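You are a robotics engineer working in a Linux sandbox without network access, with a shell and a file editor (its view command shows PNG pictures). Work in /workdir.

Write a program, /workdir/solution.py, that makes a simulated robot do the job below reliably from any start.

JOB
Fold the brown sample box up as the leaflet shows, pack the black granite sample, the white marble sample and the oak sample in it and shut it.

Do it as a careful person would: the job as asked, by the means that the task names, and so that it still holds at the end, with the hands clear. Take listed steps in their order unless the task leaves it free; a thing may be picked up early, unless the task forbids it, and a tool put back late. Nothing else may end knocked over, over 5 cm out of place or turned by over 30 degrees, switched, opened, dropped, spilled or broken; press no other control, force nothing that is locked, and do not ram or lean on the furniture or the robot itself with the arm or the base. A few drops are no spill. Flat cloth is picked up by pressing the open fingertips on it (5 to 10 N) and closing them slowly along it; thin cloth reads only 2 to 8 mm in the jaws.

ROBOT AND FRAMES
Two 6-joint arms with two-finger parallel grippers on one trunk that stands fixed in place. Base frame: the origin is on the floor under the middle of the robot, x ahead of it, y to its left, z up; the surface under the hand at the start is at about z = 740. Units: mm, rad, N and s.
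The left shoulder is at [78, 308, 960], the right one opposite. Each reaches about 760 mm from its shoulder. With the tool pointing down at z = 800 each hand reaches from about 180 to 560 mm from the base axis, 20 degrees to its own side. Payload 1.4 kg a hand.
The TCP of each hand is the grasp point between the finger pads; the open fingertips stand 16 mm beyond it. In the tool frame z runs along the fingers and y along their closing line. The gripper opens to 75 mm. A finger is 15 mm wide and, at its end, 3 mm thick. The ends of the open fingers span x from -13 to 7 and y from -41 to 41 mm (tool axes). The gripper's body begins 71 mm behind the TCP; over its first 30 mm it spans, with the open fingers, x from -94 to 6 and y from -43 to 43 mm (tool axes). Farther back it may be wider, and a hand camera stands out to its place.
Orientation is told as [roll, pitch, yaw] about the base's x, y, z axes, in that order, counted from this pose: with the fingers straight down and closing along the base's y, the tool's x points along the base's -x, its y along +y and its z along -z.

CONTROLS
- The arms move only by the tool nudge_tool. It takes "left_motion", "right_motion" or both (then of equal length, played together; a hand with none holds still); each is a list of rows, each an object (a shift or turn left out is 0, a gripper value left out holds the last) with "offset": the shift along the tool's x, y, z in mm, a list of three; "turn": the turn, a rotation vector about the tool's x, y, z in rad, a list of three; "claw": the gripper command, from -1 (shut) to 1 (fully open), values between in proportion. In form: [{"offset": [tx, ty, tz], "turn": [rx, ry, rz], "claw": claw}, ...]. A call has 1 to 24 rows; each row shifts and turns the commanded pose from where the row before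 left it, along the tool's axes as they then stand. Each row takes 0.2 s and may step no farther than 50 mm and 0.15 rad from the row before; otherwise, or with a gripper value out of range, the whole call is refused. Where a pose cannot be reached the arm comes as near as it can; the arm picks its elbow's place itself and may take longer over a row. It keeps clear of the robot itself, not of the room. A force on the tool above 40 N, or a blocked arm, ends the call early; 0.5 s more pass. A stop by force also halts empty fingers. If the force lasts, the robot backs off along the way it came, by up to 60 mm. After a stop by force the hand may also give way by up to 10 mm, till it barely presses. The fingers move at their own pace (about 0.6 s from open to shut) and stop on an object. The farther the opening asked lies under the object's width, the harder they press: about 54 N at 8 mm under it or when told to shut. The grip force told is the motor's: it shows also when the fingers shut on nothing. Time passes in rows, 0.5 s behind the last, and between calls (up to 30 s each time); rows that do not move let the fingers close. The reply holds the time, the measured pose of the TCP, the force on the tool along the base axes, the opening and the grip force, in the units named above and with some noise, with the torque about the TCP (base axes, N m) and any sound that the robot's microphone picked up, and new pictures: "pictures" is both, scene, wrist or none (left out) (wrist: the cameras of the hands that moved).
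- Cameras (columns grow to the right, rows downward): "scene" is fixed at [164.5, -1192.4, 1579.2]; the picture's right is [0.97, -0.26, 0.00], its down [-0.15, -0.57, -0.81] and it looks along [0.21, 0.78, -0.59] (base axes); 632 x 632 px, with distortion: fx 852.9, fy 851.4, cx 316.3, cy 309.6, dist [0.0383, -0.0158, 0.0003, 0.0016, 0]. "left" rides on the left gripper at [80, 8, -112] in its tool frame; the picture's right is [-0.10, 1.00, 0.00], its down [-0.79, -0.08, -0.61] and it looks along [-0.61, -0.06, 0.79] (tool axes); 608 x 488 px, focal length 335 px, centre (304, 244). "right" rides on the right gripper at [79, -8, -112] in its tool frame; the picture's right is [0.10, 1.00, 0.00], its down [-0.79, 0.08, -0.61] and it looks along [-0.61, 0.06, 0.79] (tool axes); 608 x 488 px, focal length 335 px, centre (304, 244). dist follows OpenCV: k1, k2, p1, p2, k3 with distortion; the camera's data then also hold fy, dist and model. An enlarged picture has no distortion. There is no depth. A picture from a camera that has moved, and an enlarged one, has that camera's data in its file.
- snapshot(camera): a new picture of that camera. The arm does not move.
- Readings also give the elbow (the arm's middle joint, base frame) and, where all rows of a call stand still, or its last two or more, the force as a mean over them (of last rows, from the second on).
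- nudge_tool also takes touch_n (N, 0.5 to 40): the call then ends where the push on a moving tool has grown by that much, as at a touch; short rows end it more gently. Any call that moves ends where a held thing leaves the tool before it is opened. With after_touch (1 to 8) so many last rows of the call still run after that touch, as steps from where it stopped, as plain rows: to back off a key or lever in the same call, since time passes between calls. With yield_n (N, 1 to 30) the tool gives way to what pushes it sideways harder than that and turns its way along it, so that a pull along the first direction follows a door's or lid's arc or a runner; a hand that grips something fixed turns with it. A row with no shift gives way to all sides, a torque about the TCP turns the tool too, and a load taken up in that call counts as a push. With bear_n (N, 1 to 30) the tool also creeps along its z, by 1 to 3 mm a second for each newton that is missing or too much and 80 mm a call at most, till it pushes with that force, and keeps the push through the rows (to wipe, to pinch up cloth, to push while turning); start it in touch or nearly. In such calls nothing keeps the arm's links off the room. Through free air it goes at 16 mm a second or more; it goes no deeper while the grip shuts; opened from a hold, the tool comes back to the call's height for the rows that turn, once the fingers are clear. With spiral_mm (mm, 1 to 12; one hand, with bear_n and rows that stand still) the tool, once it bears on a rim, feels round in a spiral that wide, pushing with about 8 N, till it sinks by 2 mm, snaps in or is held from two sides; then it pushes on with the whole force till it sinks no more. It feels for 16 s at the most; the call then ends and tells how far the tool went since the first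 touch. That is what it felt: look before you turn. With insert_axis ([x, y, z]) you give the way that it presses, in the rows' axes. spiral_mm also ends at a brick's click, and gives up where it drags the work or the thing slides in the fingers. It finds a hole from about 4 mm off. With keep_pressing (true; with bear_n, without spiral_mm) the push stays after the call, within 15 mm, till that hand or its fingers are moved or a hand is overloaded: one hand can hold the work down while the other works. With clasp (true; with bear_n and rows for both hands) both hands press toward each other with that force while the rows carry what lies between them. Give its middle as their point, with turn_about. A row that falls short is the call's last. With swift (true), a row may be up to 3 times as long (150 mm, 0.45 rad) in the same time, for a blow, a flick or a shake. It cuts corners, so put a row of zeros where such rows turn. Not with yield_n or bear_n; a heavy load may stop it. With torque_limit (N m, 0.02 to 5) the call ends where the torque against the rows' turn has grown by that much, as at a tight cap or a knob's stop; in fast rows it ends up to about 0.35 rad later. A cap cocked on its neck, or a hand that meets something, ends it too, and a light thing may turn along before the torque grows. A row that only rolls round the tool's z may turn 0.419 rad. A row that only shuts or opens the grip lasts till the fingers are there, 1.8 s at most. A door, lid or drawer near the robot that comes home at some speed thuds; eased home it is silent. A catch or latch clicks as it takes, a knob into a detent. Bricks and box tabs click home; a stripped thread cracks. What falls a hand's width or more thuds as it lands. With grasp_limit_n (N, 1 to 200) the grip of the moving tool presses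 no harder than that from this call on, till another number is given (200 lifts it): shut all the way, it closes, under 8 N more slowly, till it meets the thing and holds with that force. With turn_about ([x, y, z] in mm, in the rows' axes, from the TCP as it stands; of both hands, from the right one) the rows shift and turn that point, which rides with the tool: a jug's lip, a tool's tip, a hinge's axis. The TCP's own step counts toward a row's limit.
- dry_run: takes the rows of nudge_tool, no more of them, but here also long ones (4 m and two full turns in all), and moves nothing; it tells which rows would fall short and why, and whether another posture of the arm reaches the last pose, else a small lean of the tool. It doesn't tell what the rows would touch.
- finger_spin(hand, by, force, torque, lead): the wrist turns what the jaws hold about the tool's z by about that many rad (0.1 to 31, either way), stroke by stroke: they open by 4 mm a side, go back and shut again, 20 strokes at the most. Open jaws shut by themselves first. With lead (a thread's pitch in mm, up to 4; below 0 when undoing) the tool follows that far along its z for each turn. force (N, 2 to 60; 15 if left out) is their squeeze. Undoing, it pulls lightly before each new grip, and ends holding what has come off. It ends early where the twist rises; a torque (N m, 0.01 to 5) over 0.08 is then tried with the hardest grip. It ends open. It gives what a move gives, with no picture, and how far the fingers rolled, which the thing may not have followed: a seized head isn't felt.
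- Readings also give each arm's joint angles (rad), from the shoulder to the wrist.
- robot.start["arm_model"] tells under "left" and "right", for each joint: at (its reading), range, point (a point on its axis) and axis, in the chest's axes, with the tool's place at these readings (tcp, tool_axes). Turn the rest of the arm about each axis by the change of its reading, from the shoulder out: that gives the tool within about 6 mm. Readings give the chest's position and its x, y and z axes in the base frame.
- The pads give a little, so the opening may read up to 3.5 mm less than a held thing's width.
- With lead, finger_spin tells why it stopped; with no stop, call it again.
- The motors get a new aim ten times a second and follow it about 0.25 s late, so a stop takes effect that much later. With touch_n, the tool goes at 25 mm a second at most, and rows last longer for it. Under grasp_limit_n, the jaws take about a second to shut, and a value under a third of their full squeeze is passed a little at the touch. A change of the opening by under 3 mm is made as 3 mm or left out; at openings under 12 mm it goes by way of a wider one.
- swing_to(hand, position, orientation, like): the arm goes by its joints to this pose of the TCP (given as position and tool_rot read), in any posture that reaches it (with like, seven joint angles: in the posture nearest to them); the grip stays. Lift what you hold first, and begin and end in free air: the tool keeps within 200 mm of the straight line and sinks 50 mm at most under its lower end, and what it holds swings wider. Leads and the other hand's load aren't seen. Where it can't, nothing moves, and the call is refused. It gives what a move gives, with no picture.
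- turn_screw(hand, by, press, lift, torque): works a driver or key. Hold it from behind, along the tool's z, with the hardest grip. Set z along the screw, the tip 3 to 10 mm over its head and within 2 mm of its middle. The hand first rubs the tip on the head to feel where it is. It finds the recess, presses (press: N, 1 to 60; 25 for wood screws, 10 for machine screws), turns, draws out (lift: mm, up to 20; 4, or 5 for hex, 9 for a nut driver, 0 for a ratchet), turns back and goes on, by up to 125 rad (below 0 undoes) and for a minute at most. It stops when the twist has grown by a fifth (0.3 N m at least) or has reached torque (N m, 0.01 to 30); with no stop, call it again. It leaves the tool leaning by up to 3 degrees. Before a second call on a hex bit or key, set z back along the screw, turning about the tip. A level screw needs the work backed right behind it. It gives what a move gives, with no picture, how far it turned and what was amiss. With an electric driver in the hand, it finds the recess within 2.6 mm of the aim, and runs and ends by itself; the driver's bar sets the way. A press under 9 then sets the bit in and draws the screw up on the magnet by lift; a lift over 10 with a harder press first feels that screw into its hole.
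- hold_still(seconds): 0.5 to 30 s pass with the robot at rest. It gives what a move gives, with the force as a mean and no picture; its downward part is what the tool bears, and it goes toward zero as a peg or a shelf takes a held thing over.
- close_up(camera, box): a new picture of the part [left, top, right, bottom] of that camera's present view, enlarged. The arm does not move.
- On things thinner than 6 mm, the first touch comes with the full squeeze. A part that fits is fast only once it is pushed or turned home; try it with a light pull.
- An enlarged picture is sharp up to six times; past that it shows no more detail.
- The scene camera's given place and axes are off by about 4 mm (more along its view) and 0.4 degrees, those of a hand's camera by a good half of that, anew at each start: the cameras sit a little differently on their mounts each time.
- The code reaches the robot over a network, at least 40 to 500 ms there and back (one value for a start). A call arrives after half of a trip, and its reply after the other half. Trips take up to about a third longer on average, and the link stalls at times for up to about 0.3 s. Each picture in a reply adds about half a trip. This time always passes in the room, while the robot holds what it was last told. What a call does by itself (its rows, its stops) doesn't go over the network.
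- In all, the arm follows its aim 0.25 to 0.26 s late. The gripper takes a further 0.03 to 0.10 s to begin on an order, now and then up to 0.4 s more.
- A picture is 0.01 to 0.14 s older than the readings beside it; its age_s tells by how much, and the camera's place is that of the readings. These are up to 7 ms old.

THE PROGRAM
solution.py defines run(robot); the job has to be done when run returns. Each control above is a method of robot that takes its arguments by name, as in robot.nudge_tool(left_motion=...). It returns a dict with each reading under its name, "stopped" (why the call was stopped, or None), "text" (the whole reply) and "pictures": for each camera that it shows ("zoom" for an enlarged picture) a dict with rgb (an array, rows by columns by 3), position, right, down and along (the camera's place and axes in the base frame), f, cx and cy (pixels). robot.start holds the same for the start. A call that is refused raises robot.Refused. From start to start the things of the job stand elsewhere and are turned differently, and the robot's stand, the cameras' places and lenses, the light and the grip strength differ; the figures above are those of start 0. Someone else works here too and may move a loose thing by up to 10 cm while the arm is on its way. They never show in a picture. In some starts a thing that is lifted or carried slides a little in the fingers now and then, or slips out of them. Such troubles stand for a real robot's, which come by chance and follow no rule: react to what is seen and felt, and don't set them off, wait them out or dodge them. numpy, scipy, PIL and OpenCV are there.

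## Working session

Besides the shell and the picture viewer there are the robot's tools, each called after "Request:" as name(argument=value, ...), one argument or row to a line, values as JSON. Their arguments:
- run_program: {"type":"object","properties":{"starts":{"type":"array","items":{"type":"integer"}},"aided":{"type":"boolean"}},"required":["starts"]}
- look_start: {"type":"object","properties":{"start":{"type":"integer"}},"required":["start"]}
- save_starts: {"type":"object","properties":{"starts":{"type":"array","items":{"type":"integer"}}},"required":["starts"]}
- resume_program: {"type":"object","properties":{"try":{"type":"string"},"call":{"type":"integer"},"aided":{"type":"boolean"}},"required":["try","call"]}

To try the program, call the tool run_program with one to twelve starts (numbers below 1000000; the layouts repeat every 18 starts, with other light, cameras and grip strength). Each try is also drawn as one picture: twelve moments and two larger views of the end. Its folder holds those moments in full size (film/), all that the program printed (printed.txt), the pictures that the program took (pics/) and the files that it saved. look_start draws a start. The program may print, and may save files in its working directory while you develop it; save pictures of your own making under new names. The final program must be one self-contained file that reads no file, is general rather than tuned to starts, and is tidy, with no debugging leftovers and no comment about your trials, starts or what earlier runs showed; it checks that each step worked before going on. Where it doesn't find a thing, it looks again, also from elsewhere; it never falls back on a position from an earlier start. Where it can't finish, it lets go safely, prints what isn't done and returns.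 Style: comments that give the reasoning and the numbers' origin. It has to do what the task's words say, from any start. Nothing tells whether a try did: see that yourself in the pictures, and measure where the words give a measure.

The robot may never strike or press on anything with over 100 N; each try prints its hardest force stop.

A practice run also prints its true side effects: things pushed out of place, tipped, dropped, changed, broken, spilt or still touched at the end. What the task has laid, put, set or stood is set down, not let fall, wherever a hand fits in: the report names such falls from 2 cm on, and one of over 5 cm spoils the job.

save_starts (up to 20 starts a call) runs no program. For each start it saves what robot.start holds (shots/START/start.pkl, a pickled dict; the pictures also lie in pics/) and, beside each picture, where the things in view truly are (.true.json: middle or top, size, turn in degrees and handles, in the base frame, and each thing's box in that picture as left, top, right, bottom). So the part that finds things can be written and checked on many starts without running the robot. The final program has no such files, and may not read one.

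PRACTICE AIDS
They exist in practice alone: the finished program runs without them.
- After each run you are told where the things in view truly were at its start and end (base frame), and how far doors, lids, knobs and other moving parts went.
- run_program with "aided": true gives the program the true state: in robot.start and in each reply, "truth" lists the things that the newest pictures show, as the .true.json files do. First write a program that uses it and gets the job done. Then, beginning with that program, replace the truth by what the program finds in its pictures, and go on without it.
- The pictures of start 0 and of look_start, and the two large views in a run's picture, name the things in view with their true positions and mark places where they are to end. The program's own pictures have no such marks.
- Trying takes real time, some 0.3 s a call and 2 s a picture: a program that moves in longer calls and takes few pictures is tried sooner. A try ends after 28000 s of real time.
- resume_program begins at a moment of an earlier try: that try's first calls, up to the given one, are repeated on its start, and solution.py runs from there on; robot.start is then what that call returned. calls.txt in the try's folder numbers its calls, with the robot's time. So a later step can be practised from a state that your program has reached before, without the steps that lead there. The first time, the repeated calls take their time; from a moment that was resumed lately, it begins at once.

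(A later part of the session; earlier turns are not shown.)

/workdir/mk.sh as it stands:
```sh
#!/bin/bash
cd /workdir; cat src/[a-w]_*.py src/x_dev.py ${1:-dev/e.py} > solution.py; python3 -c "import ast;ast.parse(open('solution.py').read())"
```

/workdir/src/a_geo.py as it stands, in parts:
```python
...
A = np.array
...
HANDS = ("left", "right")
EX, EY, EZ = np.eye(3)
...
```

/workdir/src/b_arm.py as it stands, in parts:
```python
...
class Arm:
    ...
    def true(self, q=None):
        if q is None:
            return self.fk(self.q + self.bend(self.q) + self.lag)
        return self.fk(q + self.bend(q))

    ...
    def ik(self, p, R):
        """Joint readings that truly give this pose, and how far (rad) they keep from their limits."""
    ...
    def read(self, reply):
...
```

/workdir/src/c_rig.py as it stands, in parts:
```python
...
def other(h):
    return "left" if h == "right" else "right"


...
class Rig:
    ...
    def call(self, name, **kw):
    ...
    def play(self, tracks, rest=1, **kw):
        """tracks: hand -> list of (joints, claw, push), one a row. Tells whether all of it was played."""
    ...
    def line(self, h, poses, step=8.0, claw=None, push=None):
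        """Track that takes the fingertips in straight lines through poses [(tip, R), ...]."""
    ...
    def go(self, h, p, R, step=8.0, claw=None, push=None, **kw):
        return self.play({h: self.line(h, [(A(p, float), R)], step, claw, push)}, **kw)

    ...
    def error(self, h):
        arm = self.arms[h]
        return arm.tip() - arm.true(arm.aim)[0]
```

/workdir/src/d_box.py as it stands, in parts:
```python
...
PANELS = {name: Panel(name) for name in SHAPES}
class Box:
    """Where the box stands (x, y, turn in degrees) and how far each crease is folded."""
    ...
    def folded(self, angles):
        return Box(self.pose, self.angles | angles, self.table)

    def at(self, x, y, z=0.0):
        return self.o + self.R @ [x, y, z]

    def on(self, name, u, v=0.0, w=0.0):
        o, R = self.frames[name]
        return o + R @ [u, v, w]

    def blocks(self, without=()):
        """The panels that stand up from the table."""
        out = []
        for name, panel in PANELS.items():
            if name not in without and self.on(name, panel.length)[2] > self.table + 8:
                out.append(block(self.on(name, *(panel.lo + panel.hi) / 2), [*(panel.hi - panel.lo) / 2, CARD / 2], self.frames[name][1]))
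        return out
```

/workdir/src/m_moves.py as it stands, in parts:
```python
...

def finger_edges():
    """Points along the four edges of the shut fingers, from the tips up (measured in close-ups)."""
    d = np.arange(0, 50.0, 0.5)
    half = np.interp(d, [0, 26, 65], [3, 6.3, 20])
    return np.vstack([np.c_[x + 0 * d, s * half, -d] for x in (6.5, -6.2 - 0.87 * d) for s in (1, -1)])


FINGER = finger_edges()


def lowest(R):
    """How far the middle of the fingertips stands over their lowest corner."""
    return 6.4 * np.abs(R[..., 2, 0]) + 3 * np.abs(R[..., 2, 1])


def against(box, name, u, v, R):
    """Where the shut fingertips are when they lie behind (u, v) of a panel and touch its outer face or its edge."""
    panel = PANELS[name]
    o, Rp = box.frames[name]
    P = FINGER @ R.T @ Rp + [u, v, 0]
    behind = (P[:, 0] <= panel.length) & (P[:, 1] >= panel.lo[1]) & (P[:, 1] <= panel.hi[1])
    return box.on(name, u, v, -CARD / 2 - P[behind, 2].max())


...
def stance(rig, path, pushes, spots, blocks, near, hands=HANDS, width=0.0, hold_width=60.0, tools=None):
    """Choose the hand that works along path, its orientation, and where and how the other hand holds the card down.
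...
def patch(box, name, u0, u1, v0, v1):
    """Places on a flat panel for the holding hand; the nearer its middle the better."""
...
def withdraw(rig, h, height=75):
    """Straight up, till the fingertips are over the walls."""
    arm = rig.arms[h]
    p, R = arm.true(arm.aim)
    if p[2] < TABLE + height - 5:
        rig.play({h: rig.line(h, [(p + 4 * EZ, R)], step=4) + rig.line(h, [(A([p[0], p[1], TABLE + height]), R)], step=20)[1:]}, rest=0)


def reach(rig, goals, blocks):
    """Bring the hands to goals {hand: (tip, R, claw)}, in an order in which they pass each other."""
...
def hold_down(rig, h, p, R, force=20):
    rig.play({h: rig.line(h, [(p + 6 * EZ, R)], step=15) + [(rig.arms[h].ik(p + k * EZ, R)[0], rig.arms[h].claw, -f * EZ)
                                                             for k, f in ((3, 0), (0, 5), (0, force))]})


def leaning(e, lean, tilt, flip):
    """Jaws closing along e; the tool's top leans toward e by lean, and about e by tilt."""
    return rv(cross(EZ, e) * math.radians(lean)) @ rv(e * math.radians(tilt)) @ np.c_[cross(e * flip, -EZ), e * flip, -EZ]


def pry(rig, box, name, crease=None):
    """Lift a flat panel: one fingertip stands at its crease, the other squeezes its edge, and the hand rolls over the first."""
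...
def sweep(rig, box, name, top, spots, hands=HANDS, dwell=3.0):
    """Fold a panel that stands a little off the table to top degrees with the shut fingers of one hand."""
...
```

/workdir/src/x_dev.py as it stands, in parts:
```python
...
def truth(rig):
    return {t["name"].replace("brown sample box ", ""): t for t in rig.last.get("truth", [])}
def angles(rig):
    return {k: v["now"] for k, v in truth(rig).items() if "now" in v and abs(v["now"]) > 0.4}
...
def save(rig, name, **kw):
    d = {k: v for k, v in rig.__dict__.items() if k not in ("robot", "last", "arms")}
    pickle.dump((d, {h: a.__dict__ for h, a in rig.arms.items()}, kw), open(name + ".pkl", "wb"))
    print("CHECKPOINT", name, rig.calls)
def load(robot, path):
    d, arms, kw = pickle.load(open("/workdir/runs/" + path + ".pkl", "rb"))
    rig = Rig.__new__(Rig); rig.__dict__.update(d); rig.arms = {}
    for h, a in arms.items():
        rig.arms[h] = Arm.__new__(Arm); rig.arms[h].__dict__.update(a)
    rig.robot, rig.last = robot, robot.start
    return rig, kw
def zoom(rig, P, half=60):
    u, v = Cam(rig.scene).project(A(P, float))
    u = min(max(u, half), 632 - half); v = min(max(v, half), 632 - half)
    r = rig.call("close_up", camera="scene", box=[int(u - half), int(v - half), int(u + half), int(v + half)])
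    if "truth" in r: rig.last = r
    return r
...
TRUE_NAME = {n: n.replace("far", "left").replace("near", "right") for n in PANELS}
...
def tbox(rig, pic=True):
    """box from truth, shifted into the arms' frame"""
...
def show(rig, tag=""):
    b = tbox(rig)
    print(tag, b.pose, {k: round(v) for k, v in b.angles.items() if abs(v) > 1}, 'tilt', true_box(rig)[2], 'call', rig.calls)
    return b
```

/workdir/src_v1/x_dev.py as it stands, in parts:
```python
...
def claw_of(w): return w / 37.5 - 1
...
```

Request:
resume_program(
  try="022_start3",
  call=89,
  aided=true,
)

```text
start 3: the program crashed; ended at 327 s after 26 calls; force stops 0; side effects: none; picture: runs/023_start3/film.png
truly, at the start (base frame, mm): brown sample box middle [347.0, 3.0, 741.0], turned 169.0 degrees; black granite sample middle [553.0, 326.0, 762.0], turned 106.0 degrees; brown sample box inside top [347.0, 1.0, 743.0], turned 169.0 degrees; white marble sample middle [470.0, 307.0, 762.0], turned 99.0 degrees; oak sample middle [388.0, 287.0, 762.0], turned 105.0 degrees; brown sample box right side middle [234.0, 25.0, 741.0], turned to 0.0 degrees (shut 90.0, open 0.0); brown sample box right back ear middle [215.0, -78.0, 741.0], turned to 0.0 degrees (shut 90.0, open 0.0); brown sample box right front ear middle [255.0, 130.0, 741.0], turned to -0.0 degrees (shut 90.0, open 0.0); brown sample box back wall middle [327.0, -100.0, 741.0], turned to -0.0 degrees (shut 90.0, open 0.0); brown sample box front wall middle [367.0, 107.0, 741.0], turned to -0.0 degrees (shut 90.0, open 0.0); green plug middle [398.0, 624.0, 758.0], turned -172.0 degrees; brown sample box wall top middle [372.0, 133.0, 741.0], turned to -0.0 degrees (shut 90.0, open 0.0);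 brown sample box inner wall middle [377.0, 159.0, 741.0], turned to 0.0 degrees (shut 90.0, open 0.0); blue plug middle [434.0, 665.0, 758.0], turned -180.0 degrees; brown sample box left side middle [460.0, -19.0, 741.0], turned to 0.0 degrees (shut 90.0, open 0.0); brown sample box right lid wing middle [205.0, -182.0, 741.0], turned to 0.0 degrees (shut 90.0, open 0.0)
truly, at the end (base frame, mm): brown sample box middle [350.0, -5.0, 742.0], turned 169.0 degrees; black granite sample middle [553.0, 326.0, 762.0], turned 106.0 degrees; brown sample box inside top [350.0, -6.0, 743.0], turned 169.0 degrees; white marble sample middle [470.0, 307.0, 762.0], turned 99.0 degrees; oak sample middle [388.0, 287.0, 762.0], turned 105.0 degrees; brown sample box right side middle [238.0, 17.0, 750.0], turned to 20.7 degrees (shut 90.0, open 0.0); brown sample box right back ear middle [218.0, -85.0, 750.0], turned to 0.0 degrees (shut 90.0, open 0.0); brown sample box right front ear middle [259.0, 123.0, 750.0], turned to 0.0 degrees (shut 90.0, open 0.0); brown sample box back wall middle [330.0, -108.0, 742.0], turned to 0.0 degrees (shut 90.0, open 0.0); brown sample box front wall middle [370.0, 99.0, 742.0], turned to 0.0 degrees (shut 90.0, open 0.0); brown sample box right lid wing middle [207.0, -189.0, 742.0], turned to 0.0 degrees (shut 90.0, open 0.0); brown sample box wall top middle [376.0, 125.0, 742.0], turned to -0.0 degrees (shut 90.0, open 0.0); brown sample box left side middle [443.0, -23.0, 765.0], turned to 81.9 degrees (shut 90.0, open 0.0); brown sample box inner wall middle [381.0, 151.0, 742.0], turned to -0.0 degrees (shut 90.0, open 0.0); brown sample box lid middle [310.0, -206.0, 742.0], turned to -0.0 degrees (shut 90.0, open 0.0); brown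 sample box left back ear middle [423.0, -126.0, 765.0], turned to -0.7 degrees (shut 90.0, open 0.0)
truly, parts that move: brown sample box right side turns from 90 (shut) to 0 (open) degrees: 0 at the start, 0 to 49.2 on the way, 20.7 at the end; brown sample box right back ear turns from 90 (shut) to 0 (open) degrees: 0 at the start, 0 to 0 on the way, 0 at the end; brown sample box right front ear turns from 90 (shut) to 0 (open) degrees: -0 at the start, -0 to -0 on the way, 0 at the end; brown sample box back wall turns from 90 (shut) to 0 (open) degrees: -0 at the start, -0 to 0.1 on the way, 0 at the end; brown sample box front wall turns from 90 (shut) to 0 (open) degrees: -0 at the start, -0 to -0 on the way, 0 at the end; brown sample box wall top turns from 90 (shut) to 0 (open) degrees: -0 at the start, -0 to -0 on the way, -0 at the end; brown sample box inner wall turns from 90 (shut) to 0 (open) degrees: 0 at the start, 0 to 0 on the way, -0 at the end; brown sample box left side turns from 90 (shut) to 0 (open) degrees: 0 at the start, 0 to 138.9 on the way, 81.9 at the end
 [343.5   4.   -8.4] {'far side': 82} tilt 0 call 92
[ 2.4 -1.2  0. ]
dragged [365.5  -8.   -9.6] {'far side': 82} tilt 0 call 96
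pry near side (np.float64(2.0), 'right', (20, 0, 1, -38))
 pried 42.2 17.3 0.1 False 4.8
 [361.5  -4.   -9.9] {'far side': 82, 'near side': 7} tilt 0 call 106
pry near side (np.float64(2.0), 'right', (20, 0, 1, -38))
 pried 43.5 42.2 16.8 True 49.2
 [357.5  -4.  -10.5] {'far side': 82, 'near side': 21} tilt 0 call 115
Traceback (most recent call last):
  File "solution.py", line 888, in run
    save(rig,'a')
    ~~~~^^^^^^^^^
  File "solution.py", line 797, in save
    pickle.dump((d, {h: a.__dict__ for h, a in rig.arms.items()}, kw), open(name + ".pkl", "wb"))
    ~~~~~~~~~~~^^^^^^^^^^^^^^^^^^^^^^^^^^^^^^^^^^^^^^^^^^^^^^^^^^^^^^^^^^^^^^^^^^^^^^^^^^^^^^^^^^
_pickle.PicklingError: Can't pickle <class '<run_path>.Box'>: import of module '<run_path>' failed
```

```bash
cd /workdir && python3 - <<'EOF'
s=open('src/x_dev.py').read()
s=s.replace('''if k not in ("robot", "last", "arms")}
''','''if k not in ("robot", "last", "arms", "box")}
    if hasattr(rig, "box"): d["box"] = (rig.box.pose, rig.box.angles, rig.box.table)
''')
s=s.replace('''    rig.robot, rig.last = robot, robot.start
''','''    rig.robot, rig.last = robot, robot.start
    if "box" in d: rig.box = Box(*d["box"])
''')
s+='''IMS = []
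def snap(rig, P, half=70): IMS.append(zoom(rig, P, half)['pictures']['zoom']['rgb'])
def short(rig): return {n: round(truth(rig)[t]["now"]) for n, t in TRUE_NAME.items() if t in truth(rig) and abs(truth(rig)[t]["now"]) > 1}
'''
open('src/x_dev.py','w').write(s)
s=open('src/m_moves.py').read()
s=s.replace('''def finger_edges():
    """Points along the four edges of the shut fingers, from the tips up (measured in close-ups)."""
    d = np.arange(0, 50.0, 0.5)
    half = np.interp(d, [0, 26, 65], [3, 6.3, 20])
    return np.vstack([np.c_[x + 0 * d, s * half, -d] for x in (6.5, -6.2 - 0.87 * d) for s in (1, -1)])


FINGER = finger_edges()
''','''def finger_edges(sides):
    """Points along the four edges of the fingers from the tips up (measured in close-ups): sides (1, -1) is the shut pair."""
    d = np.arange(0, 50.0, 0.5)
    thick = np.interp(d, [0, 26, 65], [3, 6.3, 20])
    return np.vstack([np.c_[x + 0 * d, s * thick, -d] for x in (6.5, -6.2 - 0.87 * d) for s in sides])
''')
s=s.replace("def against(box, name, u, v, R):","def against(box, name, u, v, R, sides=(1, -1)):").replace("P = FINGER @ R.T","P = finger_edges(sides) @ R.T")
s+='''

def fold_ear(rig, box, name, top, spots, dwell=1.0):
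    panel, start = PANELS[name], box.angles[name]
    states = [box.folded({name: a}) for a in np.linspace(start, top, math.ceil((top - start) / 9) + 1)]
    few = states[::max(1, len(states) // 3)] + states[-1:]
    v = 5 * np.sign(box.frames[name][1][2, 1])
    h, R, (ph, Rh) = stance(rig, [b.on(name, 33, v, -8) for b in few], [b.frames[name][1][:, 2] for b in few], spots,
                            box.blocks([name, panel.parent]), box.blocks() + states[-1].blocks())
    arm = rig.arms[h]
    first = against(box, name, 33, v, R) - 10 * box.frames[name][1][:, 2]
    reach(rig, {other(h): (ph + 60 * EZ, Rh, claw_of(60)), h: (first + 45 * EZ, R, -1)}, box.blocks())
    hold_down(rig, other(h), ph, Rh)
    track = rig.line(h, [(first, R)], step=15)
    rig.play({h: track + [(arm.ik(against(b, name, 33, v, R), R)[0], -1, 0.8 * b.frames[name][1][:, 2]) for b in states]}, rest=2)
    print(" swept", name, short(rig), rig.error(h))
    rig.call("hold_still", seconds=dwell)
    back = [box.folded({name: a}) for a in np.linspace(top, 0.58 * (top - 12) - 20, 6)]
    rig.play({h: [(arm.ik(against(b, name, 33, v, R), R)[0], -1, None) for b in back]}, rest=0)
    withdraw(rig, h)
    withdraw(rig, other(h))


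def upright_tools(e, leans=(-8, 0, 8)):
    options = [(lean, tilt, flip) for lean in leans for tilt in range(-30, 31, 5) for flip in (1, -1)]
    return A([leaning(e, *o) for o in options]), A([0.7 * abs(lean) + 0.5 * abs(tilt) for lean, tilt, flip in options])


def roll_front(rig, box):
    Y = box.R[:, 1]
    b0 = (box.angles["top"] + box.angles["inner"]) / 2
    shapes = [(a, b) for a, b in zip(np.linspace(box.angles["front"], 90, 14), np.linspace(b0, max(b0, 20), 14))]
    shapes += [(90, b) for b in np.linspace(shapes[-1][1], 90, 18)[1:]]
    states = [box.folded({"front": a, "top": b, "inner": b}) for a, b in shapes]
    few = states[::5]
    h, R, (ph, Rh) = stance(rig, [b.on("inner", 38, 0, -6) + 25 * Y for b in few], [-Y], patch(box, "base", -65, -15, -45, 45),
                            [], box.blocks(["inner"]) + states[-1].blocks(), width=55, tools=upright_tools(Y))
    arm = rig.arms[h]
    lead = -np.sign(R[:, 1] @ Y)

    def row(b):
        Rp = b.frames["inner"][1]
        total = b.angles["front"] + 2 * b.angles["top"]
        steep = -Rp[:, 0] @ R[:, 2] if total < 90 else 1
        pad = against(b, "inner", PANELS["inner"].length - 9 * steep, 0, R, (lead, 0))
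        pad = pad + max(0, box.table + lowest(R) + 1 - pad[2]) * EZ
        width = min(55, (box.at(0, 83) - pad) @ Y + np.interp(total, [180, 225], [13, 0])) if total > 150 else 55
        push = np.interp(total, [0, 100, 170], [1, 1.5, 2.5]) * Rp[:, 2] if total < 200 else -2 * EZ
        return pad - lead * R[:, 1] * width / 2, claw_of(max(width, 13)), push
    rows = [row(b) for b in states]
    first = rows[0][0] + 9 * Y
    reach(rig, {other(h): (ph + 60 * EZ, Rh, claw_of(60)), h: (first + 55 * EZ, R, claw_of(55))}, box.blocks())
    hold_down(rig, other(h), ph, Rh)
    track = rig.line(h, [(first + 6 * EZ, R)], step=15) + [(arm.ik(p, R)[0], claw_of(55), None) for p in (first, first - 4 * Y, first - 8 * Y)]
    rig.play({h: track}, rest=0)
    rows = [(arm.ik(p, R)[0], c, f) for p, c, f in rows]
    for a, b in ((0, 7), (7, 14), (14, 18), (18, 21), (21, 24), (24, 27), (27, 31)):
        rig.play({h: rows[a:b]})
        snap(rig, box.at(0, 80, 30), 90)
        print(np.round(shapes[b - 1]), list(short(rig).values()), rig.error(h), arm.width, arm.grip)
    rig.play({h: [(rows[-1][0], -1, None)]}, rest=5, grasp_limit_n=30)
    print(short(rig), arm.width, arm.grip)
    rig.play({h: [(rows[-1][0], claw_of(30), None)]}, rest=2, grasp_limit_n=200)
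    withdraw(rig, h)
    withdraw(rig, other(h))
'''
open('src/m_moves.py','w').write(s)
EOF
cat > dev/e.py <<'EOF'
def run(robot):
    rig,kw=load(robot,'022_start3/pried')
    rig.delta=A([7.5,1,0.7,-2])
    for h in HANDS: withdraw(rig,h)
    box=show(rig)
    p,R=rig.arms['left'].true(rig.arms['left'].aim); p[2]=box.table+3+lowest(R)
    hold_down(rig,'left',p,R,10)
    rig.go('left',p+[25,-10,0],R,step=4,push=A([5,-2,-10.]),rest=2)
    withdraw(rig,'left')
    box=tbox(rig)
    for k in range(3):
        h,held=pry(rig,box,'near side')
        box=tbox(rig)
        if box.angles['near side']>11: break
    save(rig,'a')
    sweep(rig,box,'near side',140,patch(box,'base',-55,55,-45,15))
    box=show(rig)
    save(rig,'b')
    for name in ('far front ear','near front ear','far back ear','near back ear'):
        fold_ear(rig,box,name,140,patch(box,'base',*((-70,0) if 'front' in name else (0,70)),-45,45))
        box=tbox(rig)
    show(rig)
    save(rig,'c')
EOF
./mk.sh
```

```text
(no output)
```

Request:
resume_program(
  try="022_start3",
  call=89,
  aided=true,
)

```text
start 3: the program crashed; ended at 330 s after 27 calls; force stops 0; side effects: ws box is still touched; picture: runs/024_start3/film.png
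truly, at the start (base frame, mm): brown sample box middle [347.0, 3.0, 741.0], turned 169.0 degrees; black granite sample middle [553.0, 326.0, 762.0], turned 106.0 degrees; brown sample box inside top [347.0, 1.0, 743.0], turned 169.0 degrees; white marble sample middle [470.0, 307.0, 762.0], turned 99.0 degrees; oak sample middle [388.0, 287.0, 762.0], turned 105.0 degrees; brown sample box right side middle [234.0, 25.0, 741.0], turned to 0.0 degrees (shut 90.0, open 0.0); brown sample box right back ear middle [215.0, -78.0, 741.0], turned to 0.0 degrees (shut 90.0, open 0.0); brown sample box right front ear middle [255.0, 130.0, 741.0], turned to -0.0 degrees (shut 90.0, open 0.0); brown sample box back wall middle [327.0, -100.0, 741.0], turned to -0.0 degrees (shut 90.0, open 0.0); brown sample box front wall middle [367.0, 107.0, 741.0], turned to -0.0 degrees (shut 90.0, open 0.0); green plug middle [398.0, 624.0, 758.0], turned -172.0 degrees; brown sample box wall top middle [372.0, 133.0, 741.0], turned to -0.0 degrees (shut 90.0, open 0.0); brown sample box inner wall middle [377.0, 159.0, 741.0], turned to 0.0 degrees (shut 90.0, open 0.0); blue plug middle [434.0, 665.0, 758.0], turned -180.0 degrees; brown sample box left side middle [460.0, -19.0, 741.0], turned to 0.0 degrees (shut 90.0, open 0.0); brown sample box right lid wing middle [205.0, -182.0, 741.0], turned to 0.0 degrees (shut 90.0, open 0.0)
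truly, at the end (base frame, mm): brown sample box middle [356.0, -8.0, 741.0], turned 170.0 degrees; black granite sample middle [553.0, 326.0, 762.0], turned 106.0 degrees; brown sample box inside top [356.0, -9.0, 743.0], turned 170.0 degrees; white marble sample middle [470.0, 307.0, 762.0], turned 99.0 degrees; oak sample middle [388.0, 287.0, 762.0], turned 105.0 degrees; brown sample box right side middle [244.0, 13.0, 747.0], turned to 14.3 degrees (shut 90.0, open 0.0); brown sample box front wall middle [375.0, 96.0, 742.0], turned to 0.0 degrees (shut 90.0, open 0.0); brown sample box left side middle [449.0, -25.0, 765.0], turned to 82.0 degrees (shut 90.0, open 0.0); brown sample box wall top middle [380.0, 122.0, 742.0], turned to -0.0 degrees (shut 90.0, open 0.0); brown sample box left front ear middle [469.0, 81.0, 765.0], turned to -0.6 degrees (shut 90.0, open 0.0); brown sample box right back ear middle [225.0, -90.0, 747.0], turned to 0.0 degrees (shut 90.0, open 0.0); brown sample box right front ear middle [263.0, 119.0, 747.0], turned to 0.0 degrees (shut 90.0, open 0.0); brown sample box inner wall middle [385.0, 148.0, 742.0], turned to -0.0 degrees (shut 90.0, open 0.0); brown sample box back wall middle [337.0, -111.0, 742.0], turned to 0.0 degrees (shut 90.0, open 0.0); brown sample box left back ear middle [431.0, -128.0, 765.0], turned to -0.7 degrees (shut 90.0, open 0.0); brown sample box right lid wing middle [215.0, -194.0, 742.0], turned to 0.0 degrees (shut 90.0, open 0.0)
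truly, parts that move: brown sample box right side turns from 90 (shut) to 0 (open) degrees: 0 at the start, 0 to 40.6 on the way, 14.3 at the end; brown sample box right back ear turns from 90 (shut) to 0 (open) degrees: 0 at the start, 0 to 0 on the way, 0 at the end; brown sample box right front ear turns from 90 (shut) to 0 (open) degrees: -0 at the start, -0 to -0 on the way, 0 at the end; brown sample box back wall turns from 90 (shut) to 0 (open) degrees: -0 at the start, -0 to -0 on the way, 0 at the end; brown sample box front wall turns from 90 (shut) to 0 (open) degrees: -0 at the start, -0 to -0 on the way, 0 at the end; brown sample box wall top turns from 90 (shut) to 0 (open) degrees: -0 at the start, -0 to -0 on the way, -0 at the end; brown sample box inner wall turns from 90 (shut) to 0 (open) degrees: 0 at the start, 0 to 0 on the way, -0 at the end; brown sample box left side turns from 90 (shut) to 0 (open) degrees: 0 at the start, 0 to 82.2 on the way, 82 at the end
 [343.5   4.   -8.4] {'far side': 82} tilt 0 call 92
pry near side (np.float64(2.0), 'right', (20, 0, 1, -38))
 pried 42.5 42.2 17.3 True 40.6
CHECKPOINT a 106
stance right 29 [ 3.3  3.6 19.1]
TEXT 109 ["right hand out of reach, approached as far as the arm can: row 2 (row 2: the arm would meet the robot's body; short by 17.0 mm and 0.052 rad)"]
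TEXT 112 ["right hand out of reach, approached as far as the arm can: row 4 (row 4: the arm would meet the robot's body; short by 9.0 mm and 0.0 rad)"]
 swept near side 14.3 [0.4 0.  0.4]
TEXT 115 ['right hand out of reach, approached as far as the arm can: row 2 (row 2: the arm would meet the other arm; short by 24.0 mm and 0.0 rad)']
Traceback (most recent call last):
  File "solution.py", line 955, in run
    sweep(rig,box,'near side',140,patch(box,'base',-55,55,-45,15))
    ~~~~~^^^^^^^^^^^^^^^^^^^^^^^^^^^^^^^^^^^^^^^^^^^^^^^^^^^^^^^^^
  File "solution.py", line 779, in sweep
    rig.play({h: [(arm.ik(tip(b), R)[0], -1, None) for b in back]})
    ~~~~~~~~^^^^^^^^^^^^^^^^^^^^^^^^^^^^^^^^^^^^^^^^^^^^^^^^^^^^^^^
  File "solution.py", line 308, in play
    self.anchor(h)
    ~~~~~~~~~~~^^^
  File "solution.py", line 272, in anchor
    self.call("swing_to", hand=h, position=(p - TIP * R[:, 2]).tolist(), orientation=to_rpy(R).tolist(),
    ~~~~~~~~~^^^^^^^^^^^^^^^^^^^^^^^^^^^^^^^^^^^^^^^^^^^^^^^^^^^^^^^^^^^^^^^^^^^^^^^^^^^^^^^^^^^^^^^^^^^
  File "solution.py", line 257, in call
    r = getattr(self.robot, name)(**kw)
Refused: it found no way there; nothing moved
```

```bash
cd /workdir && ls -la . src dev runs | head -120 && wc -l src/*
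```

```text
.:
total 92
drwxr-xr-x  9 agent agent  4096 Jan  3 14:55 .
drwxr-xr-x 22 root  root   4096 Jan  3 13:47 ..
drwxr-xr-x  2 agent agent  4096 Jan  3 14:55 dev
-rwxr-xr-x  1 agent agent   149 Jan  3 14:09 mk.sh
drwxr-xr-x  2 agent agent  4096 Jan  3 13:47 pics
drwxr-xr-x 26 agent agent  4096 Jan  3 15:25 runs
drwxr-xr-x 20 agent agent  4096 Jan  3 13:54 shots
-rw-r--r--  1 agent agent 46231 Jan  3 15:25 solution.py
drwxr-xr-x  2 agent agent  4096 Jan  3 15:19 src
drwxr-xr-x  2 agent agent  4096 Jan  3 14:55 src_v1
drwxr-xr-x  3 agent agent  4096 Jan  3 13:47 start0

dev:
total 13972
drwxr-xr-x 2 agent agent    4096 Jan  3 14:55 .
drwxr-xr-x 9 agent agent    4096 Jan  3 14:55 ..
-rw-r--r-- 1 agent agent  373426 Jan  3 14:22 a.png
-rw-r--r-- 1 agent agent    1562 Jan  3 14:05 an1.py
-rw-r--r-- 1 agent agent    2487 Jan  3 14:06 an2.py
-rw-r--r-- 1 agent agent    1085 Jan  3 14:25 an3.py
-rw-r--r-- 1 agent agent 1727159 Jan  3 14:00 b.png
-rw-r--r-- 1 agent agent   79447 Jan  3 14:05 cal.pkl
-rw-r--r-- 1 agent agent     858 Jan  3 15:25 e.py
-rw-r--r-- 1 agent agent    1819 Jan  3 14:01 e1.py
-rw-r--r-- 1 agent agent    1710 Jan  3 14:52 g1.py
-rw-r--r-- 1 agent agent     645 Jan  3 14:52 g2.py
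-rw-r--r-- 1 agent agent   79745 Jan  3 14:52 guard_pairs.pkl
-rw-r--r-- 1 agent agent     293 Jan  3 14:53 k1.py
-rw-r--r-- 1 agent agent     644 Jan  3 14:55 k2.py
-rw-r--r-- 1 agent agent     200 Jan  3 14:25 lib.py
-rw-r--r-- 1 agent agent    2366 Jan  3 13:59 lib0.py
-rw-r--r-- 1 agent agent    4361 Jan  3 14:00 pnp.py
-rw-r--r-- 1 agent agent 1640011 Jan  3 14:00 rect.png
-rw-r--r-- 1 agent agent     786 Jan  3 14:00 rect.py
-rw-r--r-- 1 agent agent 3404961 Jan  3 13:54 scenes0.png
-rw-r--r-- 1 agent agent 3332495 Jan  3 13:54 scenes1.png
-rw-r--r-- 1 agent agent 3585450 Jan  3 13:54 scenes2.png

runs:
total 104
drwxr-xr-x 26 agent agent 4096 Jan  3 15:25 .
drwxr-xr-x  9 agent agent 4096 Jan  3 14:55 ..
drwxr-xr-x  4 agent agent 4096 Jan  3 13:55 002_start1
drwxr-xr-x  4 agent agent 4096 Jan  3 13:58 003_start13
drwxr-xr-x  4 agent agent 4096 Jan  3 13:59 004_start4
drwxr-xr-x  4 agent agent 4096 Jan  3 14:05 005_start16
drwxr-xr-x  4 agent agent 4096 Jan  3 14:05 005_start4
drwxr-xr-x  4 agent agent 4096 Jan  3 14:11 006_start4
drwxr-xr-x  4 agent agent 4096 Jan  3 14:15 007_start4
drwxr-xr-x  3 agent agent 4096 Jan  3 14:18 008_start4
drwxr-xr-x  4 agent agent 4096 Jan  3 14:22 009_start4
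drwxr-xr-x  3 agent agent 4096 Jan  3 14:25 010_start4
drwxr-xr-x  4 agent agent 4096 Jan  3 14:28 011_start4
drwxr-xr-x  4 agent agent 4096 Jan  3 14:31 012_start4
drwxr-xr-x  4 agent agent 4096 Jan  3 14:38 013_start4
drwxr-xr-x  4 agent agent 4096 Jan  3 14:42 014_start4
drwxr-xr-x  4 agent agent 4096 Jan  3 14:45 015_start12
drwxr-xr-x  4 agent agent 4096 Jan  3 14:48 016_start12
drwxr-xr-x  4 agent agent 4096 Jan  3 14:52 017_start12
drwxr-xr-x  4 agent agent 4096 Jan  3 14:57 018_start3
drwxr-xr-x  4 agent agent 4096 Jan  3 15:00 019_start3
drwxr-xr-x  4 agent agent 4096 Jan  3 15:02 020_start3
drwxr-xr-x  4 agent agent 4096 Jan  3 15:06 021_start3
drwxr-xr-x  4 agent agent 4096 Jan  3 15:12 022_start3
drwxr-xr-x  4 agent agent 4096 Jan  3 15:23 023_start3
drwxr-xr-x  4 agent agent 4096 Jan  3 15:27 024_start3

src:
total 64
drwxr-xr-x 2 agent agent  4096 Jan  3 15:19 .
drwxr-xr-x 9 agent agent  4096 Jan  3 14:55 ..
-rw-r--r-- 1 agent agent  1547 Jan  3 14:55 a_geo.py
-rw-r--r-- 1 agent agent  7602 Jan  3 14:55 b_arm.py
-rw-r--r-- 1 agent agent  7332 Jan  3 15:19 c_rig.py
-rw-r--r-- 1 agent agent  3898 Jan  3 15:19 d_box.py
-rw-r--r-- 1 agent agent  5937 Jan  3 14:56 e_vis.py
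-rw-r--r-- 1 agent agent 13866 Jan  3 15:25 m_moves.py
-rw-r--r-- 1 agent agent  5191 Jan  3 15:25 x_dev.py
   69 src/a_geo.py
  151 src/b_arm.py
  164 src/c_rig.py
   74 src/d_box.py
  129 src/e_vis.py
  259 src/m_moves.py
   93 src/x_dev.py
  939 total
```

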